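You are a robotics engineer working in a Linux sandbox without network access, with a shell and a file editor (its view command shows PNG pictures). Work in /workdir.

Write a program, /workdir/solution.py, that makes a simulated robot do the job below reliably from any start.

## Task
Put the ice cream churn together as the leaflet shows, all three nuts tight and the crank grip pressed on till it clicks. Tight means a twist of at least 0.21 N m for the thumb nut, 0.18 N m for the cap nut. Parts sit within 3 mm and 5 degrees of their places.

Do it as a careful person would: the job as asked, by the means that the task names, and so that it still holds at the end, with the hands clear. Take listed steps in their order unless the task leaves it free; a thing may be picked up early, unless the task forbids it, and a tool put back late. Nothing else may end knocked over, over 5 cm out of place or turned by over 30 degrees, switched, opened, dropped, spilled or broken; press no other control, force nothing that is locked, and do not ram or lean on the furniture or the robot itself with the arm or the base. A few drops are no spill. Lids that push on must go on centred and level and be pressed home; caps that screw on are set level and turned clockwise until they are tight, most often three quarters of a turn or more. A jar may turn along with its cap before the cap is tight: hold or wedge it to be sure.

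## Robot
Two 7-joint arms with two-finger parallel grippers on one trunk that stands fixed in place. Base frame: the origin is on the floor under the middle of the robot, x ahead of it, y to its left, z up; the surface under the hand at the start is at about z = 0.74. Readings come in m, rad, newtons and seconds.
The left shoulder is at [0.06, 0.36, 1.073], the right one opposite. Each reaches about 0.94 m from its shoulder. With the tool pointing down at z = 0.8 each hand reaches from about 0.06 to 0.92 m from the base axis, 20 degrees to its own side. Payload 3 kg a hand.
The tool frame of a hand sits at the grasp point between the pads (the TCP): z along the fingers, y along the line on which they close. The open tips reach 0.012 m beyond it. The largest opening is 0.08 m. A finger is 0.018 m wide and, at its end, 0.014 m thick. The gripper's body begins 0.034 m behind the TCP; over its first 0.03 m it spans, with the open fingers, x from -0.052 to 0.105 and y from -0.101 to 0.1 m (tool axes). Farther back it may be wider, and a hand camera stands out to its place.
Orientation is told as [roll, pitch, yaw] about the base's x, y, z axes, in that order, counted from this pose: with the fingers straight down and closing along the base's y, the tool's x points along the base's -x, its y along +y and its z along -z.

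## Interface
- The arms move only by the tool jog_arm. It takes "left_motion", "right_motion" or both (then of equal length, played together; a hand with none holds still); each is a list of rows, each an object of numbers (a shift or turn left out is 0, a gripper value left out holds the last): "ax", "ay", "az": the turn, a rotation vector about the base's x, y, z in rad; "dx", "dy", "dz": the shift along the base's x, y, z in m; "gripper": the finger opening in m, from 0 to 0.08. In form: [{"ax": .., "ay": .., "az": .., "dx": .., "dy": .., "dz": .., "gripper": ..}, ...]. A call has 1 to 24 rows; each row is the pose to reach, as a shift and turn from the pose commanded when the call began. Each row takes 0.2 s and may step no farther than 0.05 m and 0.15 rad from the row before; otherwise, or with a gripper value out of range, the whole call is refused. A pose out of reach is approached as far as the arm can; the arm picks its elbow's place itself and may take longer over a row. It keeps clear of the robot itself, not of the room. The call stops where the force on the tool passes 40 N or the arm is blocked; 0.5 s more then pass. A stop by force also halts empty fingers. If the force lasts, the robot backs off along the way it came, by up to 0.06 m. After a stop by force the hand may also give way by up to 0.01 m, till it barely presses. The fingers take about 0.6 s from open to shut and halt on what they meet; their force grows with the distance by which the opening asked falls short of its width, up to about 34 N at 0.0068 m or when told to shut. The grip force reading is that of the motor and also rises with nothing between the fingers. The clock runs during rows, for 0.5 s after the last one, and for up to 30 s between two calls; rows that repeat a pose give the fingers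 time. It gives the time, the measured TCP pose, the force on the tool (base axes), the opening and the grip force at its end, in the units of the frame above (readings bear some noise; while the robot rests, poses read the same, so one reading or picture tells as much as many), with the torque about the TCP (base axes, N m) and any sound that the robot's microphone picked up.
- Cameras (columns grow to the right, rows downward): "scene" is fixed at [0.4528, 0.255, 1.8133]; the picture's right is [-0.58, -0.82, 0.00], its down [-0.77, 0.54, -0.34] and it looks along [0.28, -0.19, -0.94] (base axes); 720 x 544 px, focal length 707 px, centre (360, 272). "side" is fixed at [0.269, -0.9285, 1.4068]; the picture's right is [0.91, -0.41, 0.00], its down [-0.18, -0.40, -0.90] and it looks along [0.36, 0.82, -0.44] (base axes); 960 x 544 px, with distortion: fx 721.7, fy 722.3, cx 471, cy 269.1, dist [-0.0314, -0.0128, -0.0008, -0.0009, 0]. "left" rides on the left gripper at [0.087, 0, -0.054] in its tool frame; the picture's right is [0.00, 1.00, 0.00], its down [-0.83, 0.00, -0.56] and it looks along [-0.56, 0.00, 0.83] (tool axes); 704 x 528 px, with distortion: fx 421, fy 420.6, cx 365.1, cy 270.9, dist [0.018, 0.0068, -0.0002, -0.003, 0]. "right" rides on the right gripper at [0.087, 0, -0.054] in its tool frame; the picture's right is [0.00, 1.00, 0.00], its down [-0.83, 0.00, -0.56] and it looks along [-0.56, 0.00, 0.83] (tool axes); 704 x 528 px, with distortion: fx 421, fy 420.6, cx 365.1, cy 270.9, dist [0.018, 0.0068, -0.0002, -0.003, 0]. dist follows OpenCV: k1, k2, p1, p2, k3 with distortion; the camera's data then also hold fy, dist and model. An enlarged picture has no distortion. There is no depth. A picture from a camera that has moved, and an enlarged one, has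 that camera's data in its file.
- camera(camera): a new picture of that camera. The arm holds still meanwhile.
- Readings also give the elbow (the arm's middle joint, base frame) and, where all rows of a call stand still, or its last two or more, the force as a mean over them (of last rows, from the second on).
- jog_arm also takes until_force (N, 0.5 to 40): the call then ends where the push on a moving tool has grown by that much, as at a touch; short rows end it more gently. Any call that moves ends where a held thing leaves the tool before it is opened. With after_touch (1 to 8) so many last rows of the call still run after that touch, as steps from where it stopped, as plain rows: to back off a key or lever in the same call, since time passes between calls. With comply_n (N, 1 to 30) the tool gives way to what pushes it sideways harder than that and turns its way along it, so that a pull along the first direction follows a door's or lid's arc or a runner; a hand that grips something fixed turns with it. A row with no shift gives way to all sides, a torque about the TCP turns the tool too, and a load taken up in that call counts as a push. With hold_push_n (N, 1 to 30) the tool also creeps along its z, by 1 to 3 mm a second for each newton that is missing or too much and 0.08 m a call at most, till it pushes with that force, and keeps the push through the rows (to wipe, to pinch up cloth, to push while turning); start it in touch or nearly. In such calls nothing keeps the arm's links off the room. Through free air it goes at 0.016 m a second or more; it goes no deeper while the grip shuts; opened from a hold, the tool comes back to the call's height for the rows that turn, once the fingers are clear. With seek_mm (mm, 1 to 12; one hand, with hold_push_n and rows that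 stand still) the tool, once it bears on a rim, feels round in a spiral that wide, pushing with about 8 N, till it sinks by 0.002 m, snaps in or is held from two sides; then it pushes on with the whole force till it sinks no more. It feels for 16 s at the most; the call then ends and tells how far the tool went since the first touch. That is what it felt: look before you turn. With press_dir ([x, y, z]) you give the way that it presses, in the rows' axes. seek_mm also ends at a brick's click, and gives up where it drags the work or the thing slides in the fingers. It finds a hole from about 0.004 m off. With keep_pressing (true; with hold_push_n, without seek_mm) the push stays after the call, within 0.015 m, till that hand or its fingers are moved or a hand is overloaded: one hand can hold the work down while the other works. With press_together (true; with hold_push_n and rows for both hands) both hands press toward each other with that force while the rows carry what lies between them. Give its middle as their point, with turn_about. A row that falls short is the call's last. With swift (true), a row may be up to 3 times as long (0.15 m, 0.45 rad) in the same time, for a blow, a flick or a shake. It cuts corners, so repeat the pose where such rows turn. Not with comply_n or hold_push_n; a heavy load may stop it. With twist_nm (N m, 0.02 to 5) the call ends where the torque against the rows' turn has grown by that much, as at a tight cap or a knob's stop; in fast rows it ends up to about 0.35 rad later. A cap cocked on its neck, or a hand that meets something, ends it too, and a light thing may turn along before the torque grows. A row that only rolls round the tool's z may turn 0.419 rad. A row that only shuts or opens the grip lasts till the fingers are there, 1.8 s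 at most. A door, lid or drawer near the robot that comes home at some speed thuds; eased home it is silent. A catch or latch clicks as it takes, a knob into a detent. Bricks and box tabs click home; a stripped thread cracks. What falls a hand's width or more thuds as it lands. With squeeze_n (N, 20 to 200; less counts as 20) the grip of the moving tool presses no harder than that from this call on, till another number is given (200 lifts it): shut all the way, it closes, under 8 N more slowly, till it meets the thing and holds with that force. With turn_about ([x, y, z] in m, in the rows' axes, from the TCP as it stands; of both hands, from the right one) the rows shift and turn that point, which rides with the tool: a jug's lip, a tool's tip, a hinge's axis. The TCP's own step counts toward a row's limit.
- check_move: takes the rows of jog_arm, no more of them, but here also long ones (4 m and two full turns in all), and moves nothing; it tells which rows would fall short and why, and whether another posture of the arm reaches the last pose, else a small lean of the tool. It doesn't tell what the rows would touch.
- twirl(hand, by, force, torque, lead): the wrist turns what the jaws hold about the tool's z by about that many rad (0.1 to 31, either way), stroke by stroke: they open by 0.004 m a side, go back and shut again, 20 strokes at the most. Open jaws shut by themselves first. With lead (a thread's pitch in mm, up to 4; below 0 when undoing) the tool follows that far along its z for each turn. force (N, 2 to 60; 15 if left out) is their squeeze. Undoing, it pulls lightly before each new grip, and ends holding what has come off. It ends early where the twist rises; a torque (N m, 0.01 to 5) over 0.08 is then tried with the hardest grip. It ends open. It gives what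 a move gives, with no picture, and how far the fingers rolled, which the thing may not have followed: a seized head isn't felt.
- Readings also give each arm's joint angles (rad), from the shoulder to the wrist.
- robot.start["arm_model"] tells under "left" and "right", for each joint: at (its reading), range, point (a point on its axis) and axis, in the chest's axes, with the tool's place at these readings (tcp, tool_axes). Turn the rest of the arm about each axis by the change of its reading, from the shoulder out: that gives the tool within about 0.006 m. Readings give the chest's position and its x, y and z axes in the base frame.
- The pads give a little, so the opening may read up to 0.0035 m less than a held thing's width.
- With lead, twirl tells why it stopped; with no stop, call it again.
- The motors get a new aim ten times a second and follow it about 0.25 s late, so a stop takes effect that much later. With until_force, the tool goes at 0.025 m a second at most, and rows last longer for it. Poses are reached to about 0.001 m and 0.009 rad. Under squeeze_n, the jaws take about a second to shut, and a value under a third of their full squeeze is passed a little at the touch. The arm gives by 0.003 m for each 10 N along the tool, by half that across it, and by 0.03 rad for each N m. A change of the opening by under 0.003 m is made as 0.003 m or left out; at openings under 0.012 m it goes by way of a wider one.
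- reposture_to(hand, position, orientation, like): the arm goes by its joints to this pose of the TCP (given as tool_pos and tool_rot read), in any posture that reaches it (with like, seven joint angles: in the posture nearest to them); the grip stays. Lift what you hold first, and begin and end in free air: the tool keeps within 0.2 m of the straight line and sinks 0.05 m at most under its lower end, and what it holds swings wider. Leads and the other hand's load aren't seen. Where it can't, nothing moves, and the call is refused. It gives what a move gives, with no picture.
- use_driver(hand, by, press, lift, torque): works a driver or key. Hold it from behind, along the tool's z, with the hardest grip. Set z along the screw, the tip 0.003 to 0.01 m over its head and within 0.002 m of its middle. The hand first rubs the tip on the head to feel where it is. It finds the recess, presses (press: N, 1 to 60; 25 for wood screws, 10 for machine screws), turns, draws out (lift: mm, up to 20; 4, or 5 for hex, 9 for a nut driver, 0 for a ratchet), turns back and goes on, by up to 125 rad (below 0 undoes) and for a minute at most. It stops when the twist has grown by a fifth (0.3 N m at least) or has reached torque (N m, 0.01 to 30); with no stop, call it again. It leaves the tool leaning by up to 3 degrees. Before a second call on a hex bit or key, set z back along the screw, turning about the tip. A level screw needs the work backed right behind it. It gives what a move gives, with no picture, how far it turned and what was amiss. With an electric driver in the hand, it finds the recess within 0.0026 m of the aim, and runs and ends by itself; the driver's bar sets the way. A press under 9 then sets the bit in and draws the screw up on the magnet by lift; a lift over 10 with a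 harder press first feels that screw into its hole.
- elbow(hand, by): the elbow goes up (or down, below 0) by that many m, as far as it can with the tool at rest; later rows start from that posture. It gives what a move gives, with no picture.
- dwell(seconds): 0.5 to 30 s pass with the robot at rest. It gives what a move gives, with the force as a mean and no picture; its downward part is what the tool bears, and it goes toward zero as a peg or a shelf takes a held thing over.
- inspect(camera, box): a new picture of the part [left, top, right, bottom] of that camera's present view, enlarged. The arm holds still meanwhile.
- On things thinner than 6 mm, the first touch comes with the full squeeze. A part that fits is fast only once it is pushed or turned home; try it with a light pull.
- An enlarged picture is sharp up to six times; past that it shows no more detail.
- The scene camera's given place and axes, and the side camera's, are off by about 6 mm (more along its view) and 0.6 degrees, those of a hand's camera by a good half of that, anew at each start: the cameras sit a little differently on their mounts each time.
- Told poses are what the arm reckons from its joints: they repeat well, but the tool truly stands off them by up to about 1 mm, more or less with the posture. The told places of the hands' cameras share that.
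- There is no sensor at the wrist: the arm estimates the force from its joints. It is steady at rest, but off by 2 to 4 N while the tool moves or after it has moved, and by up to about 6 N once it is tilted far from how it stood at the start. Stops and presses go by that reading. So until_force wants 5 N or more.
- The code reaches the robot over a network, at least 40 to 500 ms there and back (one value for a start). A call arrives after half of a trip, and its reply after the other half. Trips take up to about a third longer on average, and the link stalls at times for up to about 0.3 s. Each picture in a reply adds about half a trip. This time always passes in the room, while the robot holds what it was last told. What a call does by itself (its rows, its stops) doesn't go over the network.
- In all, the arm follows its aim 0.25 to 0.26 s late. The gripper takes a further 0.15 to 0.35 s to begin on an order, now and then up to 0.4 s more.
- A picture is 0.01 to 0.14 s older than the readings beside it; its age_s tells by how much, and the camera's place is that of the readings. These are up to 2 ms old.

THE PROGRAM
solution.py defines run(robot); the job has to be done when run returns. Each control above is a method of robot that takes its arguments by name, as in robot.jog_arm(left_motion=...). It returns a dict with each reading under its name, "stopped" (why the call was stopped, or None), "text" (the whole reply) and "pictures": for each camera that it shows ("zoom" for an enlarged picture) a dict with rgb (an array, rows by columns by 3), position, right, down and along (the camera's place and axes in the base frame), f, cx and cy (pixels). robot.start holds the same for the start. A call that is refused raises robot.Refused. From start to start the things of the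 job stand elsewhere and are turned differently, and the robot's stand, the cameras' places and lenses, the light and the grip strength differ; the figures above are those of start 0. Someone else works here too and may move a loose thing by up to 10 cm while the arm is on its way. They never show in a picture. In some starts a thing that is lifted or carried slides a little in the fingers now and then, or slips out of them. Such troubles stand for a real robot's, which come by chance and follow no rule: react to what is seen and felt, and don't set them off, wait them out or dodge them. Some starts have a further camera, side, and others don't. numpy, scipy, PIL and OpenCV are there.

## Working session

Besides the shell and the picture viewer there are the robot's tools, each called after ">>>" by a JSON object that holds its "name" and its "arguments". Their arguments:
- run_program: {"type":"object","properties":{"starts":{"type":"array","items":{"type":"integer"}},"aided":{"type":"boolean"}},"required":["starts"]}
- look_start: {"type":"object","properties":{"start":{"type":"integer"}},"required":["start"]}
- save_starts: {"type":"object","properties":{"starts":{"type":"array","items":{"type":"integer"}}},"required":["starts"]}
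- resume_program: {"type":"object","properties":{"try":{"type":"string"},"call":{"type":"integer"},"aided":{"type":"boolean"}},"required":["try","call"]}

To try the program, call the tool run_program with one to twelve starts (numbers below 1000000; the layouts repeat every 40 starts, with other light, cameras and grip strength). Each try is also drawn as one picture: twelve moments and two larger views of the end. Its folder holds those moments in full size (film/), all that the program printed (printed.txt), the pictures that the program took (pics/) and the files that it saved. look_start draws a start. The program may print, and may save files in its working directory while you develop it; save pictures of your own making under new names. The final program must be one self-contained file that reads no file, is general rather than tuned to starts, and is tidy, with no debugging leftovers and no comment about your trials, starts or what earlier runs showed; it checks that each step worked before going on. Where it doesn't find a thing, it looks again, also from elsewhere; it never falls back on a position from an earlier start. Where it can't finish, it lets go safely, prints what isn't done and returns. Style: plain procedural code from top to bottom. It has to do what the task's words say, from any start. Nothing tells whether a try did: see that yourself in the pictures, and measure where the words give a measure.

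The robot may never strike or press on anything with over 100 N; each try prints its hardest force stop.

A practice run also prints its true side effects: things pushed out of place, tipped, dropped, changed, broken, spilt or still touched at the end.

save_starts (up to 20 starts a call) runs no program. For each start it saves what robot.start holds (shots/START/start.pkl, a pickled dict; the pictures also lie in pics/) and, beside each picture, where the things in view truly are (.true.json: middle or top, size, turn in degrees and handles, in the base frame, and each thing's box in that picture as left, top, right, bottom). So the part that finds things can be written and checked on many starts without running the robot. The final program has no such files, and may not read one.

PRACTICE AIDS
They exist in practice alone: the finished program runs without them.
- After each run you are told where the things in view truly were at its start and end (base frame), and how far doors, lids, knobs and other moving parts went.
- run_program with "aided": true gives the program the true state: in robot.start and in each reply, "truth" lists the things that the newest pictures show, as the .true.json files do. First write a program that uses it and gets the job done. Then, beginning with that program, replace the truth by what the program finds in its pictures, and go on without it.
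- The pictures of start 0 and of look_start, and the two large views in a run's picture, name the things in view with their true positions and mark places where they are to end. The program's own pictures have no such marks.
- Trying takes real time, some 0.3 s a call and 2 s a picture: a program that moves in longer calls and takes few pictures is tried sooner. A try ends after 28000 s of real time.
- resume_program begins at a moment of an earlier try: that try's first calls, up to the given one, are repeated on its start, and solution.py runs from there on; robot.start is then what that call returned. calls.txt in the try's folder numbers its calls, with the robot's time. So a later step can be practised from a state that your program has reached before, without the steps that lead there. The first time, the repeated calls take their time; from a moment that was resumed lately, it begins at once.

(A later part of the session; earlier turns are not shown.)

>>> {"name": "resume_program", "arguments": {"try": "055_start29", "call": 266}}

```text
start 29: the program ran to its end; ended at 1039 s after 15 calls; force stops 0; side effects: none; picture: runs/057_start29/film.png
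truly, at the start (base frame, m): churn tub middle [0.791, 0.14, 0.821], turned -76.0 degrees; churn canister middle [0.639, 0.347, 0.79], turned -99.0 degrees; dasher middle [0.774, 0.36, 0.82], turned -85.0 degrees; canister lid middle [0.748, 0.48, 0.753], turned -94.0 degrees; churn bridge middle [0.8, -0.031, 0.746], turned 0.0 degrees; churn crank middle [0.799, -0.163, 0.758], turned -71.0 degrees; thumb nut middle [0.631, -0.099, 0.747], turned -112.0 degrees; thumb nut middle [0.676, -0.19, 0.747], turned -85.0 degrees; cap nut middle [0.724, -0.143, 0.75], turned -101.0 degrees; crank grip middle [0.73, -0.215, 0.763], turned -85.0 degrees; dasher stand middle [0.774, 0.36, 0.751], turned -85.0 degrees
truly, at the end (base frame, m): churn tub middle [0.76, 0.164, 0.821], turned -79.0 degrees; churn canister middle [0.761, 0.164, 0.804], turned 153.0 degrees; dasher middle [0.761, 0.164, 0.834], turned -77.0 degrees; canister lid middle [0.761, 0.164, 0.859], turned -157.0 degrees; churn bridge middle [0.761, 0.164, 0.882], turned -78.0 degrees; churn crank middle [0.799, -0.163, 0.758], turned -71.0 degrees; thumb nut middle [0.741, 0.258, 0.895], turned -112.0 degrees; thumb nut middle [0.78, 0.069, 0.895], turned 10.0 degrees; cap nut middle [0.724, -0.143, 0.75], turned -101.0 degrees; crank grip middle [0.73, -0.215, 0.763], turned -85.0 degrees; dasher stand middle [0.773, 0.36, 0.751], turned -85.0 degrees; jar lid middle [0.676, -0.705, 0.76], turned -90.0 degrees
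he wrist rose to the torque asked for
moved [741.6 258.0 904.8 y138.1 t0.2] q [ 0.04  0.62  0.13  1.62 -0.09  0.91 -0.53] open 0.0423 wt 0.20 stretch 0.603
  [stop] 12 the twist at the wrist rose to the torque asked for
twirl 5 [741.6 257.8 904.7 y139.6 t0.1] q [ 0.04  0.61  0.13  1.63 -0.09  0.91 -0.5 ] open 0.0423 wt 0.23 stretch 0.603
    the twist at the wrist rose to the torque asked for | fingers rolled: 1.03 / strokes: 2 / stopped: the twist at the wrist rose to the torque asked for
moved [741.6 257.8 904.7 y139.6 t0.1] q [ 0.04  0.61  0.13  1.63 -0.09  0.91 -0.5 ] open 0.0423 wt 0.23 stretch 0.603
rise [741.2 257.8 955.3 y139.6 t0.1] q [ 0.04  0.55  0.13  1.6  -0.08  1.   -0.51] open 0.0423 wt 0.23 stretch 0.608
    None | left joints allow a turn about the tool's z of: [3.491, -2.793]
park [471.2 419.5 1030.6 y-179.9 t0.2] q [-0.13 -0.35 -0.02  2.56 -0.    0.94 -0.14] open 0.0423 wt 0.64 stretch 0.366
    None | left joints allow a turn about the tool's z of: [4.363, -2.967]
```

```bash
cd /workdir; grep -v '^ *$' $(ls -d runs/057*)/printed.txt | cut -c1-700
```

```text
start [744.4 256.8 909.9 y115.6 t1.0] q [ 0.03  0.61  0.14  1.63 -0.08  0.9  -0.93] open 0.0278 wt -0.19 stretch 0.603
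twirl 0 [744.2 257.1 907.5 y-45.3 t0.7] q [-0.4   0.74  0.68  1.6  -0.52  0.98 -3.49] open 0.043 wt -3.00 stretch 0.604
    None | fingers rolled: 18.5 / strokes: 7
moved [744.0 257.1 905.8 y-45.3 t0.7] q [-0.4   0.74  0.68  1.6  -0.52  0.98 -3.49] open 0.043 wt -3.00 stretch 0.603
twirl 1 [742.6 257.4 904.2 y-46.0 t0.8] q [-0.41  0.75  0.69  1.6  -0.53  0.99 -3.5 ] open 0.0437 wt -3.01 stretch 0.603
    None | fingers rolled: 15.708 / strokes: 6
moved [742.6 257.3 905.3 y-46.0 t0.8] q [-0.41  0.74  0.69  1.6  -0.53  0.99 -3.5 ] open 0.0437 wt -3.01 stretch 0.603
  [stop] 6 the twist at the wrist rose to the torque asked for
twirl 2 [742.6 257.7 904.8 y112.6 t0.3] q [-0.03  0.62  0.21  1.62 -0.15  0.92 -0.94] open 0.043 wt -0.24 stretch 0.604
    the twist at the wrist rose to the torque asked for | fingers rolled: 5.952 / strokes: 9 / stopped: the twist at the wrist rose to the torque asked for
moved [742.6 257.7 904.8 y112.6 t0.3] q [-0.03  0.62  0.21  1.62 -0.15  0.92 -0.94] open 0.043 wt -0.24 stretch 0.604
  [stop] 8 the twist at the wrist rose to the torque asked for
twirl 3 [742.2 258.6 905.5 y52.0 t0.6] q [-0.18  0.65  0.4   1.61 -0.28  0.94 -1.92] open 0.0421 wt -1.30 stretch 0.604
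    the twist at the wrist rose to the torque asked for | fingers rolled: 8.308 / strokes: 8 / stopped: the twist at the wrist rose to the torque asked for
moved [742.2 258.6 905.5 y52.0 t0.6] q [-0.18  0.65  0.4   1.61 -0.28  0.94 -1.92] open 0.0421 wt -1.30 stretch 0.604
  [stop] 10 the twist at the wrist rose to the torque asked for
twirl 4 [741.5 258.0 905.9 y138.1 t0.2] q [ 0.04  0.61  0.13  1.62 -0.09  0.92 -0.53] open 0.0423 wt 0.20 stretch 0.603
    the twist at the wrist rose to the torque asked for | fingers rolled: 1.641 / strokes: 5 / stopped: the twist at the wrist rose to the torque asked for
moved [741.6 258.0 904.8 y138.1 t0.2] q [ 0.04  0.62  0.13  1.62 -0.09  0.91 -0.53] open 0.0423 wt 0.20 stretch 0.603
  [stop] 12 the twist at the wrist rose to the torque asked for
twirl 5 [741.6 257.8 904.7 y139.6 t0.1] q [ 0.04  0.61  0.13  1.63 -0.09  0.91 -0.5 ] open 0.0423 wt 0.23 stretch 0.603
    the twist at the wrist rose to the torque asked for | fingers rolled: 1.03 / strokes: 2 / stopped: the twist at the wrist rose to the torque asked for
moved [741.6 257.8 904.7 y139.6 t0.1] q [ 0.04  0.61  0.13  1.63 -0.09  0.91 -0.5 ] open 0.0423 wt 0.23 stretch 0.603
rise [741.2 257.8 955.3 y139.6 t0.1] q [ 0.04  0.55  0.13  1.6  -0.08  1.   -0.51] open 0.0423 wt 0.23 stretch 0.608
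    None | left joints allow a turn about the tool's z of: [3.491, -2.793]
park [471.2 419.5 1030.6 y-179.9 t0.2] q [-0.13 -0.35 -0.02  2.56 -0.    0.94 -0.14] open 0.0423 wt 0.64 stretch 0.366
    None | left joints allow a turn about the tool's z of: [4.363, -2.967]
```

```bash
cd /workdir; dev/mk
```

```text
1985 solution.py
```

>>> {"name": "run_program", "arguments": {"starts": [120,121,122,123,124,125,126,127,128,129,102,103], "aided": true}}

```text
start 120: the program ran to its end; ended at 1275 s after 486 calls; force stops 0; side effects: none; picture: runs/058_start120/film.png
truly, at the start (base frame, m): churn tub middle [0.717, 0.148, 0.821], turned -101.0 degrees; churn canister middle [0.677, 0.35, 0.79], turned -85.0 degrees; dasher middle [0.828, 0.349, 0.82], turned -81.0 degrees; canister lid middle [0.825, 0.476, 0.753], turned -75.0 degrees; churn bridge middle [0.782, -0.034, 0.746], turned 7.0 degrees; churn crank middle [0.884, -0.165, 0.758], turned -85.0 degrees; thumb nut middle [0.63, -0.117, 0.747], turned -95.0 degrees; thumb nut middle [0.626, -0.057, 0.747], turned -111.0 degrees; cap nut middle [0.765, -0.105, 0.75], turned -81.0 degrees; crank grip middle [0.695, -0.093, 0.763], turned -89.0 degrees; dasher stand middle [0.828, 0.349, 0.751], turned -81.0 degrees
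truly, at the end (base frame, m): churn tub middle [0.704, 0.152, 0.821], turned -106.0 degrees; churn canister middle [0.705, 0.151, 0.804], turned 171.0 degrees; dasher middle [0.704, 0.151, 0.834], turned -67.0 degrees; canister lid middle [0.705, 0.151, 0.859], turned -118.0 degrees; churn bridge middle [0.704, 0.152, 0.882], turned 75.0 degrees; churn crank middle [0.677, 0.142, 0.905], turned -157.0 degrees; thumb nut middle [0.73, 0.244, 0.895], turned -156.0 degrees; thumb nut middle [0.678, 0.06, 0.895], turned -127.0 degrees; cap nut middle [0.699, 0.051, 0.75], turned 85.0 degrees; crank grip middle [0.695, -0.093, 0.763], turned -89.0 degrees; jar lid middle [0.676, -0.705, 0.76], turned -90.0 degrees
t the cap nut
Not done: tighten the cap nut; press on the grip; set the crank square
                                                                                                                                                                                                                                                                                                                                                                                                                                                                                                                                                                                                                                                                                                                                                                                                                                                                                                                                                                                                                                                                                                                                                                                                                                                
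END 7 seated

start 121: the program ran to its end; ended at 1318 s after 509 calls; force stops 0; side effects: ch nut on the floor; picture: runs/058_start121/film.png
truly, at the start (base frame, m): churn tub middle [0.785, 0.153, 0.821], turned -96.0 degrees; churn canister middle [0.61, 0.302, 0.79], turned -75.0 degrees; dasher middle [0.77, 0.354, 0.82], turned -107.0 degrees; canister lid middle [0.839, 0.51, 0.753], turned -117.0 degrees; churn bridge middle [0.679, -0.014, 0.746], turned -10.0 degrees; churn crank middle [0.855, -0.095, 0.758], turned -100.0 degrees; thumb nut middle [0.628, -0.116, 0.747], turned -108.0 degrees; thumb nut middle [0.681, -0.15, 0.747], turned -93.0 degrees; cap nut middle [0.733, -0.127, 0.75], turned -83.0 degrees; crank grip middle [0.822, -0.208, 0.763], turned -80.0 degrees; dasher stand middle [0.77, 0.354, 0.751], turned -107.0 degrees
truly, at the end (base frame, m): 
 nut; put on the crank; tighten the cap nut; press on the grip; set the crank square
                                                                                                                                                                                                                                                                                                                                                                                                                                                                                                                                                                                                                                                                                                                                                                                                                                                                                                                                                                                                                                                                                                                                                                                                                                                
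END 5 seated

start 122: the program ran to its end; ended at 1340 s after 454 calls; force stops 0; side effects: none; picture: runs/058_start122/film.png
truly, at the start (base frame, m): churn tub middle [0.763, 0.146, 0.821], turned -92.0 degrees; churn canister middle [0.612, 0.369, 0.79], turned -80.0 degrees; dasher middle [0.754, 0.318, 0.82], turned -98.0 degrees; canister lid middle [0.755, 0.498, 0.753], turned -105.0 degrees; churn bridge middle [0.716, -0.014, 0.746], turned -1.0 degrees; churn crank middle [0.818, -0.101, 0.758], turned -96.0 degrees; thumb nut middle [0.578, -0.064, 0.747], turned -103.0 degrees; thumb nut middle [0.687, -0.139, 0.747], turned -87.0 degrees; cap nut middle [0.754, -0.108, 0.75], turned -101.0 degrees; crank grip middle [0.814, -0.204, 0.763], turned -95.0 degrees; dasher stand middle [0.755, 0.318, 0.751], turned -98.0 degrees
truly, at the end (base frame, m): churn tub middle [0.761, 0.143, 0.821], turned -93.0 degrees; churn canister middle [0.762, 0.142, 0.804], turned -160.0 degrees; dasher middle [0.761, 0.142, 0.834], turned -94.0 degrees; canister lid middle [0.762, 0.142, 0.859], turned -171.0 degrees; churn bridge middle [0.761, 0.142, 0.882], turned -93.0 degrees; churn crank middle [0.734, 0.144, 0.908], turned 176.0 degrees; thumb nut middle [0.756, 0.047, 0.895], turned -128.0 degrees; thumb nut middle [0.766, 0.239, 0.895], turned -160.0 degrees; cap nut middle [0.76, 0.142, 0.911], turned -32.0 degrees; crank grip middle [0.705, 0.146, 0.923], turned 170.0 degrees; dasher stand middle [0.755, 0.318, 0.751], turned -98.0 degrees; jar lid middle [0.676, -0.705, 0.76], turned -90.0 degrees
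75.5 t0.0]  ERR(-0.3 -0.6 -1.4) -0.5
453 t1336 turn 0.12 
The churn is put together.
                                                                                                                                                                                                                                                                                                                                                                                                                                                                                                                                                                                                                                                                                                                                                                                                                                                                                                                                                                                                                                                                                                                                                                                                                                                
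END 9 seated

start 123: the program ran to its end; ended at 1468 s after 482 calls; force stops 0; side effects: none; picture: runs/058_start123/film.png
truly, at the start (base frame, m): churn tub middle [0.757, 0.17, 0.821], turned -89.0 degrees; churn canister middle [0.615, 0.374, 0.79], turned -83.0 degrees; dasher middle [0.745, 0.351, 0.82], turned -97.0 degrees; canister lid middle [0.77, 0.502, 0.753], turned -125.0 degrees; churn bridge middle [0.753, -0.041, 0.746], turned -6.0 degrees; churn crank middle [0.872, -0.133, 0.758], turned -111.0 degrees; thumb nut middle [0.735, 0.023, 0.747], turned -90.0 degrees; thumb nut middle [0.628, -0.129, 0.747], turned -124.0 degrees; cap nut middle [0.686, -0.127, 0.75], turned -81.0 degrees; crank grip middle [0.689, -0.186, 0.763], turned -76.0 degrees; dasher stand middle [0.745, 0.351, 0.751], turned -97.0 degrees
truly, at the end (base frame, m): churn tub middle [0.757, 0.169, 0.821], turned -89.0 degrees; churn canister middle [0.757, 0.17, 0.804], turned -160.0 degrees; dasher middle [0.757, 0.17, 0.834], turned -89.0 degrees; canister lid middle [0.758, 0.169, 0.859], turned 175.0 degrees; churn bridge middle [0.757, 0.17, 0.882], turned 90.0 degrees; churn crank middle [0.73, 0.169, 0.908], turned -179.0 degrees; thumb nut middle [0.756, 0.265, 0.895], turned 148.0 degrees; thumb nut middle [0.757, 0.073, 0.895], turned -165.0 degrees; cap nut middle [0.757, 0.169, 0.911], turned -149.0 degrees; crank grip middle [0.701, 0.168, 0.924], turned -155.0 degrees; dasher stand middle [0.745, 0.351, 0.751], turned -97.0 degrees; jar lid middle [0.676, -0.705, 0.76], turned -90.0 degrees
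-178.8 t0.0]  ERR(0.7 1.4 -0.3) 0.2
481 t1465 turn -0.21 
The churn is put together.
                                                                                                                                                                                                                                                                                                                                                                                                                                                                                                                                                                                                                                                                                                                                                                                                                                                                                                                                                                                                                                                                                                                                                                                                                                                
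END 9 seated

start 124: the program ran to its end; ended at 1405 s after 503 calls; force stops 0; side effects: none; picture: runs/058_start124/film.png
truly, at the start (base frame, m): churn tub middle [0.787, 0.162, 0.821], turned -83.0 degrees; churn canister middle [0.597, 0.256, 0.79], turned -87.0 degrees; dasher middle [0.858, 0.353, 0.82], turned -112.0 degrees; canister lid middle [0.626, 0.411, 0.753], turned -120.0 degrees; churn bridge middle [0.841, -0.016, 0.746], turned -11.0 degrees; churn crank middle [0.846, -0.152, 0.758], turned -97.0 degrees; thumb nut middle [0.687, -0.03, 0.747], turned -72.0 degrees; thumb nut middle [0.676, -0.089, 0.747], turned -100.0 degrees; cap nut middle [0.636, 0.01, 0.75], turned -71.0 degrees; crank grip middle [0.772, -0.208, 0.763], turned -81.0 degrees; dasher stand middle [0.858, 0.353, 0.751], turned -112.0 degrees
truly, at the end (base frame, m): churn tub middle [0.784, 0.222, 0.821], turned -83.0 degrees; churn canister middle [0.784, 0.223, 0.804], turned -157.0 degrees; dasher middle [0.784, 0.222, 0.834], turned -85.0 degrees; canister lid middle [0.784, 0.223, 0.859], turned -130.0 degrees; churn bridge middle [0.784, 0.222, 0.882], turned -83.0 degrees; churn crank middle [0.757, 0.22, 0.908], turned -174.0 degrees; thumb nut middle [0.795, 0.127, 0.895], turned -102.0 degrees; thumb nut middle [0.772, 0.317, 0.895], turned -108.0 degrees; cap nut middle [0.783, 0.222, 0.911], turned -127.0 degrees; crank grip middle [0.728, 0.217, 0.923], turned -141.0 degrees; jar lid middle [0.676, -0.705, 0.76], turned -90.0 degrees
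174.3 t0.0]  ERR(0.4 -0.1 -0.4) -0.3
502 t1402 turn 0.41 
The churn is put together.
                                                                                                                                                                                                                                                                                                                                                                                                                                                                                                                                                                                                                                                                                                                                                                                                                                                                                                                                                                                                                                                                                                                                                                                                                                                
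END 9 seated

start 125: the program ran to its end; ended at 1790 s after 620 calls; force stops 0; side effects: none; picture: runs/058_start125/film.png
truly, at the start (base frame, m): churn tub middle [0.787, 0.154, 0.821], turned -88.0 degrees; churn canister middle [0.617, 0.241, 0.79], turned -94.0 degrees; dasher middle [0.792, 0.333, 0.82], turned -105.0 degrees; canister lid middle [0.658, 0.441, 0.753], turned -58.0 degrees; churn bridge middle [0.698, -0.029, 0.746], turned -2.0 degrees; churn crank middle [0.855, -0.113, 0.758], turned -102.0 degrees; thumb nut middle [0.672, -0.099, 0.747], turned -73.0 degrees; thumb nut middle [0.598, -0.128, 0.747], turned -106.0 degrees; cap nut middle [0.756, -0.147, 0.75], turned -97.0 degrees; crank grip middle [0.766, -0.211, 0.763], turned -69.0 degrees
truly, at the end (base frame, m): churn tub middle [0.784, 0.156, 0.821], turned -91.0 degrees; churn canister middle [0.784, 0.155, 0.804], turned -174.0 degrees; dasher middle [0.784, 0.155, 0.834], turned -91.0 degrees; canister lid middle [0.784, 0.155, 0.859], turned -116.0 degrees; churn bridge middle [0.784, 0.156, 0.882], turned -91.0 degrees; churn crank middle [0.756, 0.156, 0.908], turned 179.0 degrees; thumb nut middle [0.786, 0.252, 0.895], turned -55.0 degrees; thumb nut middle [0.782, 0.06, 0.895], turned -120.0 degrees; cap nut middle [0.783, 0.156, 0.911], turned 167.0 degrees; crank grip middle [0.727, 0.157, 0.923], turned -152.0 degrees; dasher stand middle [0.792, 0.333, 0.751], turned -105.0 degrees; jar lid middle [0.676, -0.705, 0.76], turned -90.0 degrees
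 y179.0 t0.0]  ERR(1.0 1.0 -1.0) 0.0
619 t1786 turn 0.40 
The churn is put together.
                                                                                                                                                                                                                                                                                                                                                                                                                                                                                                                                                                                                                                                                                                                                                                                                                                                                                                                                                                                                                                                                                                                                                                                                                                                
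END 9 seated

start 126: the program ran to its end; ended at 1554 s after 619 calls; force stops 0; side effects: none; picture: runs/058_start126/film.png
truly, at the start (base frame, m): churn tub middle [0.715, 0.146, 0.821], turned -101.0 degrees; churn canister middle [0.636, 0.33, 0.79], turned -89.0 degrees; dasher middle [0.829, 0.337, 0.82], turned -79.0 degrees; canister lid middle [0.805, 0.504, 0.753], turned -53.0 degrees; churn bridge middle [0.711, -0.043, 0.746], turned 5.0 degrees; churn crank middle [0.81, -0.157, 0.758], turned -93.0 degrees; thumb nut middle [0.628, -0.108, 0.747], turned -82.0 degrees; thumb nut middle [0.75, -0.231, 0.747], turned -62.0 degrees; cap nut middle [0.73, -0.138, 0.75], turned -84.0 degrees; crank grip middle [0.681, -0.158, 0.763], turned -122.0 degrees
truly, at the end (base frame, m): churn tub middle [0.692, 0.154, 0.821], turned -104.0 degrees; churn canister middle [0.693, 0.154, 0.804], turned 165.0 degrees; dasher middle [0.693, 0.154, 0.834], turned -104.0 degrees; canister lid middle [0.693, 0.154, 0.859], turned -95.0 degrees; churn bridge middle [0.693, 0.154, 0.882], turned 76.0 degrees; churn crank middle [0.666, 0.16, 0.908], turned 167.0 degrees; thumb nut middle [0.67, 0.061, 0.895], turned -109.0 degrees; thumb nut middle [0.715, 0.248, 0.895], turned -151.0 degrees; cap nut middle [0.692, 0.154, 0.911], turned -171.0 degrees; crank grip middle [0.638, 0.167, 0.923], turned -179.0 degrees; jar lid middle [0.676, -0.705, 0.76], turned -90.0 degrees
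y166.5 t0.0]  ERR(0.8 0.9 -1.5) -0.5
618 t1551 turn 0.41 
The churn is put together.
                                                                                                                                                                                                                                                                                                                                                                                                                                                                                                                                                                                                                                                                                                                                                                                                                                                                                                                                                                                                                                                                                                                                                                                                                                                
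END 9 seated

start 127: the program ran to its end; ended at 1803 s after 582 calls; force stops 0; side effects: none; picture: runs/058_start127/film.png
truly, at the start (base frame, m): churn tub middle [0.731, 0.159, 0.821], turned -95.0 degrees; churn canister middle [0.623, 0.357, 0.79], turned -91.0 degrees; dasher middle [0.738, 0.35, 0.82], turned -82.0 degrees; canister lid middle [0.802, 0.481, 0.753], turned -76.0 degrees; churn bridge middle [0.693, -0.028, 0.746], turned 5.0 degrees; churn crank middle [0.888, -0.067, 0.758], turned -111.0 degrees; thumb nut middle [0.601, -0.085, 0.747], turned -96.0 degrees; thumb nut middle [0.66, -0.138, 0.747], turned -91.0 degrees; cap nut middle [0.719, -0.104, 0.75], turned -101.0 degrees; crank grip middle [0.851, -0.206, 0.763], turned -69.0 degrees; dasher stand middle [0.738, 0.35, 0.751], turned -82.0 degrees
truly, at the end (base frame, m): churn tub middle [0.731, 0.158, 0.821], turned -96.0 degrees; churn canister middle [0.732, 0.159, 0.804], turned 0.0 degrees; dasher middle [0.731, 0.159, 0.834], turned -95.0 degrees; canister lid middle [0.732, 0.159, 0.859], turned -139.0 degrees; churn bridge middle [0.731, 0.159, 0.882], turned 85.0 degrees; churn crank middle [0.704, 0.161, 0.908], turned 175.0 degrees; thumb nut middle [0.722, 0.063, 0.895], turned -174.0 degrees; thumb nut middle [0.74, 0.254, 0.895], turned -159.0 degrees; cap nut middle [0.73, 0.159, 0.911], turned -156.0 degrees; crank grip middle [0.675, 0.164, 0.923], turned -167.0 degrees; dasher stand middle [0.738, 0.35, 0.751], turned -82.0 degrees; jar lid middle [0.676, -0.705, 0.76], turned -90.0 degrees
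175.0 t0.0]  ERR(0.6 0.4 -0.9) -0.0
581 t1799 turn -0.46 
The churn is put together.
                                                                                                                                                                                                                                                                                                                                                                                                                                                                                                                                                                                                                                                                                                                                                                                                                                                                                                                                                                                                                                                                                                                                                                                                                                                
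END 9 seated

start 128: the program ran to its end; ended at 1473 s after 544 calls; force stops 0; side effects: none; picture: runs/058_start128/film.png
truly, at the start (base frame, m): churn tub middle [0.766, 0.131, 0.821], turned -87.0 degrees; churn canister middle [0.655, 0.331, 0.79], turned -100.0 degrees; dasher middle [0.834, 0.325, 0.82], turned -108.0 degrees; canister lid middle [0.762, 0.493, 0.753], turned -124.0 degrees; churn bridge middle [0.676, -0.043, 0.746], turned -3.0 degrees; churn crank middle [0.883, -0.095, 0.758], turned -95.0 degrees; thumb nut middle [0.679, -0.115, 0.747], turned -104.0 degrees; thumb nut middle [0.604, -0.143, 0.747], turned -114.0 degrees; cap nut middle [0.822, -0.081, 0.75], turned -82.0 degrees; crank grip middle [0.662, -0.194, 0.763], turned -64.0 degrees
truly, at the end (base frame, m): churn tub middle [0.764, 0.129, 0.821], turned -89.0 degrees; churn canister middle [0.765, 0.129, 0.804], turned 99.0 degrees; dasher middle [0.764, 0.129, 0.834], turned -90.0 degrees; canister lid middle [0.765, 0.129, 0.86], turned 176.0 degrees; churn bridge middle [0.764, 0.129, 0.882], turned -89.0 degrees; churn crank middle [0.737, 0.129, 0.908], turned -180.0 degrees; thumb nut middle [0.766, 0.033, 0.895], turned -77.0 degrees; thumb nut middle [0.763, 0.225, 0.895], turned -107.0 degrees; cap nut middle [0.763, 0.129, 0.911], turned 69.0 degrees; crank grip middle [0.708, 0.129, 0.924], turned -145.0 degrees; jar lid middle [0.676, -0.705, 0.76], turned -90.0 degrees
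-179.9 t0.0]  ERR(0.7 -0.7 -1.1) 0.1
543 t1469 turn 0.37 
The churn is put together.
                                                                                                                                                                                                                                                                                                                                                                                                                                                                                                                                                                                                                                                                                                                                                                                                                                                                                                                                                                                                                                                                                                                                                                                                                                                
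END 9 seated

start 129: the program ran to its end; ended at 1563 s after 509 calls; force stops 0; side effects: none; picture: runs/058_start129/film.png
truly, at the start (base frame, m): churn tub middle [0.772, 0.147, 0.821], turned -69.0 degrees; churn canister middle [0.611, 0.349, 0.79], turned -81.0 degrees; dasher middle [0.752, 0.364, 0.82], turned -86.0 degrees; canister lid middle [0.671, 0.505, 0.753], turned -70.0 degrees; churn bridge middle [0.758, -0.019, 0.746], turned -2.0 degrees; churn crank middle [0.838, -0.098, 0.758], turned -81.0 degrees; thumb nut middle [0.596, -0.017, 0.747], turned -89.0 degrees; thumb nut middle [0.676, -0.155, 0.747], turned -82.0 degrees; cap nut middle [0.704, -0.078, 0.75], turned -108.0 degrees; crank grip middle [0.724, -0.214, 0.763], turned -86.0 degrees; dasher stand middle [0.752, 0.364, 0.751], turned -86.0 degrees
truly, at the end (base frame, m): churn tub middle [0.757, 0.181, 0.821], turned -70.0 degrees; churn canister middle [0.758, 0.181, 0.804], turned -179.0 degrees; dasher middle [0.757, 0.181, 0.834], turned -70.0 degrees; canister lid middle [0.758, 0.181, 0.859], turned -109.0 degrees; churn bridge middle [0.757, 0.181, 0.882], turned 111.0 degrees; churn crank middle [0.731, 0.172, 0.908], turned -160.0 degrees; thumb nut middle [0.724, 0.272, 0.895], turned -102.0 degrees; thumb nut middle [0.79, 0.091, 0.895], turned 60.0 degrees; cap nut middle [0.756, 0.18, 0.911], turned -140.0 degrees; crank grip middle [0.704, 0.161, 0.923], turned -138.0 degrees; dasher stand middle [0.752, 0.364, 0.751], turned -86.0 degrees; jar lid middle [0.676, -0.705, 0.76], turned -90.0 degrees
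59.8 t0.0]  ERR(-0.1 -0.1 -0.6) 0.2
508 t1559 turn -0.10 
The churn is put together.
                                                                                                                                                                                                                                                                                                                                                                                                                                                                                                                                                                                                                                                                                                                                                                                                                                                                                                                                                                                                                                                                                                                                                                                                                                                
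END 9 seated

start 102: the program ran to its end; ended at 1436 s after 469 calls; force stops 0; side effects: none; picture: runs/058_start102/film.png
truly, at the start (base frame, m): churn tub middle [0.727, 0.141, 0.821], turned -72.0 degrees; churn canister middle [0.613, 0.351, 0.79], turned -71.0 degrees; dasher middle [0.788, 0.364, 0.82], turned -89.0 degrees; canister lid middle [0.766, 0.472, 0.753], turned -86.0 degrees; churn bridge middle [0.732, -0.025, 0.746], turned -1.0 degrees; churn crank middle [0.913, -0.126, 0.758], turned -122.0 degrees; thumb nut middle [0.652, -0.092, 0.747], turned -116.0 degrees; thumb nut middle [0.603, -0.183, 0.747], turned -117.0 degrees; cap nut middle [0.705, -0.112, 0.75], turned -92.0 degrees; crank grip middle [0.716, -0.216, 0.763], turned -55.0 degrees
truly, at the end (base frame, m): churn tub middle [0.739, 0.177, 0.821], turned -67.0 degrees; churn canister middle [0.74, 0.178, 0.804], turned -171.0 degrees; dasher middle [0.74, 0.178, 0.834], turned -68.0 degrees; canister lid middle [0.74, 0.178, 0.859], turned -155.0 degrees; churn bridge middle [0.739, 0.178, 0.882], turned -67.0 degrees; churn crank middle [0.714, 0.168, 0.908], turned -158.0 degrees; thumb nut middle [0.778, 0.089, 0.895], turned -172.0 degrees; thumb nut middle [0.701, 0.265, 0.895], turned -158.0 degrees; cap nut middle [0.739, 0.177, 0.911], turned -138.0 degrees; crank grip middle [0.687, 0.157, 0.923], turned -122.0 degrees; dasher stand middle [0.788, 0.364, 0.751], turned -89.0 degrees; jar lid middle [0.676, -0.705, 0.76], turned -90.0 degrees
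-157.6 t0.0]  ERR(0.6 -0.0 -0.3) 0.4
468 t1432 turn 1.20 
The churn is put together.
                                                                                                                                                                                                                                                                                                                                                                                                                                                                                                                                                                                                                                                                                                                                                                                                                                                                                                                                                                                                                                                                                                                                                                                                                                                
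END 9 seated

start 103: the program ran to its end; ended at 1399 s after 528 calls; force stops 0; side effects: none; picture: runs/058_start103/film.png
truly, at the start (base frame, m): churn tub middle [0.794, 0.142, 0.821], turned -94.0 degrees; churn canister middle [0.682, 0.346, 0.79], turned -78.0 degrees; dasher middle [0.804, 0.321, 0.82], turned -87.0 degrees; canister lid middle [0.768, 0.478, 0.753], turned -110.0 degrees; churn bridge middle [0.708, -0.037, 0.746], turned 9.0 degrees; churn crank middle [0.841, -0.146, 0.758], turned -80.0 degrees; thumb nut middle [0.588, -0.117, 0.747], turned -83.0 degrees; thumb nut middle [0.67, -0.123, 0.747], turned -87.0 degrees; cap nut middle [0.791, -0.115, 0.75], turned -92.0 degrees; crank grip middle [0.633, -0.19, 0.763], turned -119.0 degrees; dasher stand middle [0.804, 0.321, 0.751], turned -87.0 degrees
truly, at the end (base frame, m): churn tub middle [0.781, 0.139, 0.821], turned -93.0 degrees; churn canister middle [0.782, 0.14, 0.804], turned -157.0 degrees; dasher middle [0.781, 0.14, 0.834], turned -94.0 degrees; canister lid middle [0.782, 0.14, 0.86], turned -170.0 degrees; churn bridge middle [0.781, 0.14, 0.882], turned 87.0 degrees; churn crank middle [0.754, 0.142, 0.908], turned 176.0 degrees; thumb nut middle [0.775, 0.044, 0.895], turned -109.0 degrees; thumb nut middle [0.787, 0.235, 0.895], turned -47.0 degrees; cap nut middle [0.78, 0.139, 0.911], turned -86.0 degrees; crank grip middle [0.725, 0.144, 0.923], turned 151.0 degrees; jar lid middle [0.676, -0.705, 0.76], turned -90.0 degrees; dasher stand middle [0.804, 0.321, 0.751], turned -87.0 degrees
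5.8 t0.0]  ERR(0.7 -1.0 -1.5) -0.2
527 t1395 turn 0.0496 
The churn is put together.
                                                                                                                                                                                                                                                                                                                                                                                                                                                                                                                                                                                                                                                                                                                                                                                                                                                                                                                                                                                                                                                                                                                                                                                                                                                
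END 9 seated
```

```bash
cd /workdir; grep -v '^ *$' runs/058_start120/printed.txt | grep -n -A45 'EVENT the cap nut' | cut -c1-220 | head -90; for s in 121 124 125 126 127 128 103; do echo "-- $s"; grep -E 'EVENT|Setback|plan tub|pick tub' runs/058_start$s/printed.txt | cut -c1-200; done
```

```text
157:  EVENT the cap nut slipped out of the fingers left [469.8 420.2 1029.9 y180.0 t0.2] right [727.5 -116.3 832.5 y-75.3 t0.3] tub [704.8 151.9 740.0 y-106.4 t0.0]
158-333 t926 == tighten the cap nut 
159-  EVENT truth cap nut [0.798, -0.057, 0.75] yaw 27.0 tilt 180 [0.74, 0.761]
160-340 t937 close tub 0.60 [704.1 151.7 740.0 y-106.7 t0.0] off=(-0.7 -0.2 0.0) all=0.60  ERR(0.1 -0.3 0.0) -0.7
161-340 t937   near grip 0.93 [694.2 -92.9 740.0 y0.0 t0.0]  ERR(-0.8 0.1 -0.0)
162-342 t940 crank crank 0.79 [704.8 150.6 890.1 y-157.7 t13.0]  ERR(3.9 -1.6 12.1) -0.7
163-342 t940 turn -0.48 
164-344 t943 find cap nut 0.90 [796.8 -58.1 761.0 y1.3 t0.0] all=0.88 0.78 0.90  ERR(-1.2 -1.1 21.0) 4.3
165-348 t952 close cap nut 1.01 [798.4 -57.8 761.0 y-3.6 t0.0] off=(1.7 0.3 0.0) all=1.01 0.80 0.44 1.01 0.36  ERR(0.4 -0.8 21.0) -0.6
166-352 t963 close tub 0.56 [704.9 151.9 740.0 y-105.7 t0.0] off=(0.7 0.2 -0.0) all=0.56  ERR(0.9 -0.1 0.0) 0.3
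167-352 t963   near grip 0.93 [694.5 -92.8 740.0 y0.0 t0.0]  ERR(-0.5 0.2 -0.0)
168-352 t963   near cap nut 0.93 [796.6 -57.5 761.0 y-2.4 t0.0]  ERR(-1.4 -0.5 21.0) 0.6
169-352 t963 plan move cap nut inf None None 
170-352 t963 plan move cap nut inf None None 
171-352 t963 plan move cap nut 3.26 right [742.9 -149.3 755.4 y-162.4 t78.5]  ERR(-55.1 -92.3 15.4) 20.6
172-356 t974 close cap nut 0.91 [798.6 -57.8 761.0 y-3.0 t0.0] off=(2.0 -0.3 0.0) all=0.91 0.61  ERR(0.6 -0.8 21.0) -0.0
173-356 t974 plan move cap nut inf None None 
174-356 t974 plan move cap nut inf None None 
175-356 t974 plan move cap nut inf None None 
176-356 t974 plan move cap nut 3.23 right [742.7 -148.9 756.7 y-163.0 t72.8]  ERR(-55.3 -91.9 16.7) 20.0
177-359 t982 close cap nut 0.92 [798.4 -57.8 761.0 y-3.5 t0.0] off=(-0.2 -0.0 -0.0) all=0.92 0.64  ERR(0.4 -0.8 21.0) -0.5
178-359 t982 plan move cap nut inf None None 
179-359 t982 plan move cap nut inf None None 
180-359 t982 plan move cap nut inf None None 
181-359 t982 plan move cap nut inf None None 
182-359 t982 plan move cap nut 1.96 right [620.1 -80.1 761.0 y-123.5 t0.0]  ERR(-177.9 -23.1 21.0) -0.5
183-364 t1018 close cap nut 0.96 [797.9 -58.0 761.0 y-3.3 t0.0] off=(-0.4 -0.2 -0.0) all=0.96 0.75 0.50 0.96 0.38  ERR(-0.1 -1.0 21.0) -0.3
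184-370 t1031 pick cap nut 0.0265 [797.9 -58.0 761.0 y-3.3 t0.0] hand=right cost=0.28 lean=0.42 x=0.0000  ERR(-0.1 -1.0 21.0) -0.3
185-374 t1038 held cap nut 0.69 [619.3 -80.2 779.5 y-123.3 t0.4] off=(-0.7 0.0 1.6) turn=(-0.8 2.9 -0.3)  ERR(0.3 -1.2 20.5) -0.3
186-379 t1047 plan move cap nut inf None None 
187-379 t1047 plan move cap nut inf None None 
188-379 t1047 plan move cap nut 0.95 left [610.5 -77.7 755.4 y76.6 t78.5]  ERR(-8.5 1.3 -3.6) 19.6
189-385 t1064 close cap nut 1.02 [619.0 -78.5 761.0 y-123.3 t0.0] off=(-0.7 1.1 0.0) all=1.02 0.72 0.42 1.02 0.28  ERR(-1.0 -0.5 21.0) -0.3
190-385 t1064   near grip 0.79 [694.2 -92.8 740.0 y0.0 t0.0]  ERR(-0.8 0.2 -0.0)
191-391 t1076 pick cap nut 0.0265 [619.0 -78.5 761.0 y-123.3 t0.0] hand=left cost=0.59 lean=0.90 x=-0.0000  ERR(-1.0 -0.5 21.0) -0.3
192-  [stop] 392 stopped in row 5 (left hand): the held thing left the tool; the commanded pose is now the measured one
193-Setback while trying to tighten the cap nut: the cap nut slipped out of the fingers
194:  EVENT the cap nut slipped out of the fingers left [616.2 -79.2 816.9 y26.7 t51.9] right [469.8 -419.9 1030.1 y179.9 t0.2] tub [704.9 151.9 740.0 y-105.7 t0.0]
195-392 t1078 == tighten the cap nut 
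196-  EVENT truth cap nut [0.617, -0.075, 0.75] yaw -13.0 tilt 180 [0.74, 0.761]
197-398 t1088 close tub 0.59 [704.0 151.6 740.0 y-106.6 t0.0] off=(-0.9 -0.3 0.0) all=0.59  ERR(-0.0 -0.4 0.0) -0.6
198-398 t1088   near grip 0.92 [694.1 -93.0 740.0 y0.0 t0.0]  ERR(-0.9 0.0 -0.0)
199-400 t1091 crank crank 0.79 [704.9 150.1 889.9 y-157.7 t13.0]  ERR(4.0 -2.0 11.9) -0.7
200-400 t1091 turn -0.50 
201-402 t1095 find cap nut 0.95 [616.2 -75.1 761.0 y16.8 t0.0] all=0.88 0.53 0.95  ERR(-0.8 -0.1 21.0) -0.2
202-406 t1104 close cap nut 1.01 [617.8 -76.1 761.0 y17.1 t0.0] off=(1.5 -1.0 0.0) all=1.01 0.75 0.52 1.00 0.43  ERR(0.8 -1.1 21.0) 0.1
203-406 t1104   near grip 0.91 [696.1 -94.1 740.0 y0.0 t0.0]  ERR(1.1 -1.1 -0.0)
204-410 t1114 close tub 0.59 [704.5 151.9 740.0 y-105.7 t0.0] off=(0.5 0.3 0.0) all=0.59  ERR(0.5 -0.1 0.0) 0.3
205-410 t1114   near grip 0.92 [694.4 -92.9 740.0 y0.0 t0.0]  ERR(-0.6 0.1 -0.0)
206-410 t1114 plan move cap nut inf None None 
207-410 t1114 plan move cap nut inf None None 
208-410 t1114 plan move cap nut 0.90 left [611.8 -74.7 755.4 y57.1 t78.5]  ERR(-5.2 0.3 15.4) -19.9
209-  [text] 412 left hand out of reach, approached as far as the arm can: row 1 (row 1: the arm would meet the other arm; short by 0.012 m and 0.087 rad)
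210-Setback while trying to tighten the cap nut: the left arm did not get where it was sent (out of reach)
211-412 t1122 == tighten the cap nut 
212-416 t1128 close tub 0.63 [704.3 151.6 740.0 y-106.6 t0.0] off=(-0.2 -0.4 0.0) all=0.63  ERR(0.3 -0.4 0.0) -0.6
213-416 t1128   near grip 0.92 [694.3 -92.9 740.0 y0.0 t0.0]  ERR(-0.7 0.1 -0.0)
214-418 t1131 crank crank 0.78 [704.7 150.2 890.1 y-157.7 t13.0]  ERR(3.8 -1.9 12.1) -0.7
215-418 t1131 turn -0.50 
216-420 t1135 find cap nut 0.96 [616.4 -75.6 761.0 y16.5 t0.0] all=0.88 0.53 0.96  ERR(-0.6 -0.6 21.0) -0.5
217-424 t1144 close cap nut 1.01 [617.7 -76.0 761.0 y17.0 t0.0] off=(1.4 -0.3 0.0) all=1.01 0.75 0.50 1.01 0.47  ERR(0.7 -1.0 21.0) 0.0
218-424 t1144   near grip 0.91 [696.1 -93.9 740.0 y0.0 t0.0]  ERR(1.1 -0.9 -0.0)
219-428 t1154 close tub 0.59 [704.2 151.6 740.0 y-105.7 t0.0] off=(-0.1 0.0 0.0) all=0.59  ERR(0.2 -0.4 0.0) 0.3
220-428 t1154   near grip 0.93 [694.4 -92.8 740.0 y0.0 t0.0]  ERR(-0.6 0.2 -0.0)
221-428 t1154   near cap nut 0.70 [615.8 -74.6 761.0 y18.2 t0.0]  ERR(-1.2 0.4 21.0) 1.2
222-428 t1154 plan move cap nut inf None None 
223-428 t1154 plan move cap nut inf None None 
224-428 t1154 plan move cap nut 1.02 left [611.7 -74.9 755.4 y58.2 t78.5]  ERR(-5.3 0.1 15.4) -18.8
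225-432 t1166 close cap nut 1.03 [616.4 -74.7 761.0 y17.0 t0.0] off=(0.6 -0.1 -0.0) all=1.03 0.76 0.44 1.03 0.44  ERR(-0.6 0.3 21.0) 0.0
226-432 t1166   near grip 0.83 [694.4 -92.5 740.0 y0.0 t0.0]  ERR(-0.6 0.5 -0.0)
227-435 t1176 pick cap nut 0.0265 [616.4 -74.7 761.0 y17.0 t0.0] hand=left cost=0.56 lean=0.90 x=-0.0000  ERR(-0.6 0.3 21.0) 0.0
228-  [stop] 437 stopped in row 7 (left hand): the held thing left the tool; the commanded pose is now the measured one
229-Setback while trying to tighten the cap nut: the cap nut slipped out of the fingers
230:  EVENT the cap nut slipped out of the fingers left [613.3 -74.0 816.6 y39.2 t44.7] right [470.0 -419.6 1030.4 y-180.0 t0.1] tub [704.2 151.6 740.0 y-105.7 t0.0]
231-437 t1179 == tighten the cap nut 
232-  EVENT truth cap nut [0.607, -0.17, 0.75] yaw 43.0 tilt 0 [0.74, 0.761]
233-443 t1189 close tub 0.62 [704.3 151.7 740.0 y-106.7 t0.0] off=(0.1 0.1 0.0) all=0.62  ERR(0.3 -0.3 0.0) -0.7
234-443 t1189   near grip 0.92 [694.3 -92.8 740.0 y0.0 t0.0]  ERR(-0.7 0.2 -0.0)
235-445 t1192 crank crank 0.80 [704.9 150.2 890.1 y-157.7 t13.0]  ERR(4.0 -2.0 12.1) -0.7
236-445 t1192 turn -0.52 
237-447 t1195 find cap nut 0.82 [605.5 -170.1 740.0 y13.2 t0.0] all=0.82 0.57 0.57  ERR(-1.5 -0.1 -0.0) 0.2
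238-451 t1203 close cap nut 0.80 [607.9 -171.7 740.0 y13.0 t0.0] off=(2.4 -1.6 0.0) all=0.80 0.80 0.49 0.63 0.43  ERR(0.9 -1.7 0.0) 0.0
239-451 t1203   near grip 0.92 [695.8 -94.4 740.0 y0.0 t0.0]  ERR(0.8 -1.4 -0.0)
240-455 t1212 close tub 0.59 [704.2 151.5 740.0 y-106.6 t0.0] off=(-0.1 -0.2 0.0) all=0.59  ERR(0.2 -0.5 0.0) -0.6
241-455 t1212   near grip 0.92 [694.3 -93.0 740.0 y0.0 t0.0]  ERR(-0.7 -0.0 -0.0)
242-458 t1218 close cap nut 0.87 [607.1 -170.5 740.0 y12.4 t0.0] off=(-0.8 1.1 -0.0) all=0.87 0.87 0.61 0.44  ERR(0.1 -0.5 0.0) -0.6
243-464 t1229 pick cap nut 0.0262 [607.1 -170.5 740.0 y12.4 t0.0] hand=left cost=-0.35 lean=0.0000 x=0.0000  ERR(0.1 -0.5 0.0) -0.6
244-  [stop] 466 stopped in row 15 (left hand): the held thing left the tool; the commanded pose is now the measured one
245-  [text] 466 heard: thud
246-Setback while trying to tighten the cap nut: the cap nut slipped out of the fingers
-- 121
8 t22 plan tub tub 0.0000 [785.2 152.3 740.0 y-96.3 t0.0] shift=(0.0 0.0 0.0)  ERR(0.2 -0.7 0.0) -0.3
Setback while trying to tighten the first thumb nut: the first nut slipped out of the fingers
  EVENT the first nut slipped out of the fingers left [470.1 419.8 1030.1 y179.8 t0.2] right [678.4 -150.7 811.2 y179.7 t0.1] tub [785.2 153.0 740.0 y-97.0 t0.0]
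  EVENT truth first nut [0.628, -0.116, 0.747] yaw -108.0 tilt 0 [0.74, 0.755]
  EVENT truth first nut [0.684, -0.108, 0.747] yaw 88.0 tilt 180 [0.74, 0.755]
Setback while trying to tighten the second thumb nut: the second nut slipped out of the fingers
  EVENT the second nut slipped out of the fingers left [692.3 21.8 957.8 y111.6 t0.3] right [470.0 -420.3 1030.1 y-179.8 t0.3] tub [785.3 152.1 740.0 y-97.7 t0.0]
Setback while trying to tighten the second thumb nut: the second nut is nowhere to be seen
Setback while trying to tighten the second thumb nut: the second nut is nowhere to be seen
Setback while trying to tighten the second thumb nut: the second nut is nowhere to be seen
Setback while trying to tighten the second thumb nut: the second nut is nowhere to be seen
Setback while trying to tighten the second thumb nut: the left arm did not get where it was sent (out of reach)
-- 124
8 t23 plan tub tub 5.30 [787.4 223.2 740.0 y-83.2 t0.0] shift=(0.0 60.0 0.0)  ERR(0.4 61.2 0.0) -0.2
14 t46 pick tub 0.0125 [788.9 165.2 740.0 y-82.5 t0.0] hand=left cost=1.57 lean=0.15 x=-0.0569  ERR(1.9 3.2 0.0) 0.5
20 t58 plan tub tub 0.0000 [785.6 221.0 740.0 y-82.2 t0.0] shift=(0.0 0.0 0.0)  ERR(0.6 -1.0 0.0) -0.2
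-- 125
8 t22 plan tub tub 0.0000 [787.3 155.4 740.0 y-88.3 t0.0] shift=(0.0 0.0 0.0)  ERR(0.3 1.4 0.0) -0.3
Setback while trying to press on the lid: the lid slipped out of the fingers
  EVENT the lid slipped out of the fingers left [658.3 441.8 815.4 y179.7 t0.1] right [469.9 -420.3 1030.3 y180.0 t0.0] tub [787.2 153.6 740.0 y-87.6 t0.0]
  EVENT truth lid [0.657, 0.441, 0.753] yaw -57.0 tilt 0 [0.74, 0.765]
Setback while trying to lay on the bridge: the bridge slipped out of the fingers
  EVENT the bridge slipped out of the fingers left [696.2 -27.7 804.3 y178.4 t0.3] right [469.7 -420.2 1030.2 y180.0 t0.0] tub [787.0 153.6 740.0 y-87.6 t0.0]
  EVENT truth bridge [0.699, -0.029, 0.746] yaw -2.0 tilt 0 [0.74, 0.752]
Setback while trying to put on the crank: the crank slipped out of the fingers
  EVENT the crank slipped out of the fingers left [700.7 -38.6 892.7 y78.7 t0.3] right [470.6 -419.6 1029.8 y-179.6 t0.4] tub [783.5 157.4 740.0 y-91.3 t0.0]
  EVENT truth crank [0.707, 0.024, 0.759] yaw -120.0 tilt 0 [0.74, 0.777]
-- 126
8 t21 plan tub tub 1.58 [696.6 167.4 740.0 y-101.6 t0.0] shift=(-20.0 20.0 0.0)  ERR(-18.4 21.4 0.0) -0.6
14 t40 pick tub 0.0111 [713.2 143.5 740.0 y-102.9 t0.0] hand=left cost=0.44 lean=0.0000 x=-0.0208  ERR(-1.8 -2.5 0.0) -1.9
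21 t52 plan tub tub 0.0000 [691.1 160.4 740.0 y-107.5 t0.0] shift=(0.0 0.0 0.0)  ERR(0.1 0.4 -0.0) -0.5
Setback while trying to press on the lid: the fingers did not get hold of the lid
-- 127
8 t25 plan tub tub 0.0000 [732.3 159.4 740.0 y-95.7 t0.0] shift=(0.0 0.0 0.0)  ERR(1.3 0.4 0.0) -0.7
Setback while trying to seat the canister: the canister slipped out of the fingers
  EVENT the canister slipped out of the fingers left [623.0 312.8 875.0 y179.9 t0.3] right [469.7 -420.2 1030.1 y-179.9 t0.1] tub [732.3 159.4 740.0 y-95.7 t0.0]
  EVENT truth canister [0.665, 0.481, 0.785] yaw 128.0 tilt 90 [0.722, 0.848]
Setback while trying to seat the canister: the fingers did not get hold of the canister
-- 128
8 t22 plan tub tub 0.0000 [767.6 129.3 740.0 y-86.7 t0.0] shift=(0.0 0.0 0.0)  ERR(1.6 -1.7 0.0) 0.3
Setback while trying to seat the canister: the canister slipped out of the fingers
  EVENT the canister slipped out of the fingers left [655.9 285.4 874.4 y-179.7 t0.2] right [469.8 -419.9 1029.9 y180.0 t0.1] tub [767.6 129.3 740.0 y-86.7 t0.0]
  EVENT truth canister [0.666, 0.319, 0.79] yaw 24.0 tilt 0 [0.74, 0.84]
Setback while trying to seat the canister: the canister slipped out of the fingers
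  EVENT the canister slipped out of the fingers left [725.8 137.4 871.0 y-102.2 t0.7] right [470.0 -420.0 1029.9 y180.0 t0.1] tub [767.4 129.6 740.0 y-86.9 t0.0]
  EVENT truth canister [0.766, 0.13, 0.804] yaw 102.0 tilt 0 [0.754, 0.854]
Setback while trying to tighten the first thumb nut: the fingers did not get hold of the first nut
-- 103
8 t21 plan tub tub 1.05 [784.4 141.3 740.0 y-94.2 t0.0] shift=(-10.0 0.0 0.0)  ERR(-9.6 -0.7 -0.0) -0.2
16 t38 pick tub 0.0101 [793.6 139.2 740.0 y-97.3 t0.0] hand=left cost=0.23 lean=0.0000 x=0.0208  ERR(-0.4 -2.8 -0.0) -3.3
22 t47 plan tub tub 0.0000 [783.0 138.7 740.0 y-91.1 t0.0] shift=(0.0 0.0 0.0)  ERR(1.0 -2.3 0.0) -0.1
Setback while trying to press on the lid: the lid slipped out of the fingers
  EVENT the lid slipped out of the fingers left [767.6 476.8 959.4 y180.0 t0.3] right [469.5 -420.2 1030.2 y-179.9 t0.0] tub [782.7 139.1 740.0 y-91.0 t0.0]
  EVENT truth lid [0.767, 0.479, 0.753] yaw -100.0 tilt 0 [0.74, 0.765]
Setback while trying to press on the lid: the lid slipped out of the fingers
  EVENT the lid slipped out of the fingers left [766.3 477.5 928.1 y-179.9 t0.2] right [469.1 -420.3 1030.4 y-179.9 t0.0] tub [782.4 139.4 740.0 y-91.3 t0.0]
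  EVENT truth lid [0.777, 0.487, 0.753] yaw -106.0 tilt 0 [0.74, 0.765]
Setback while trying to tighten the first thumb nut: the fingers did not get hold of the first nut
```

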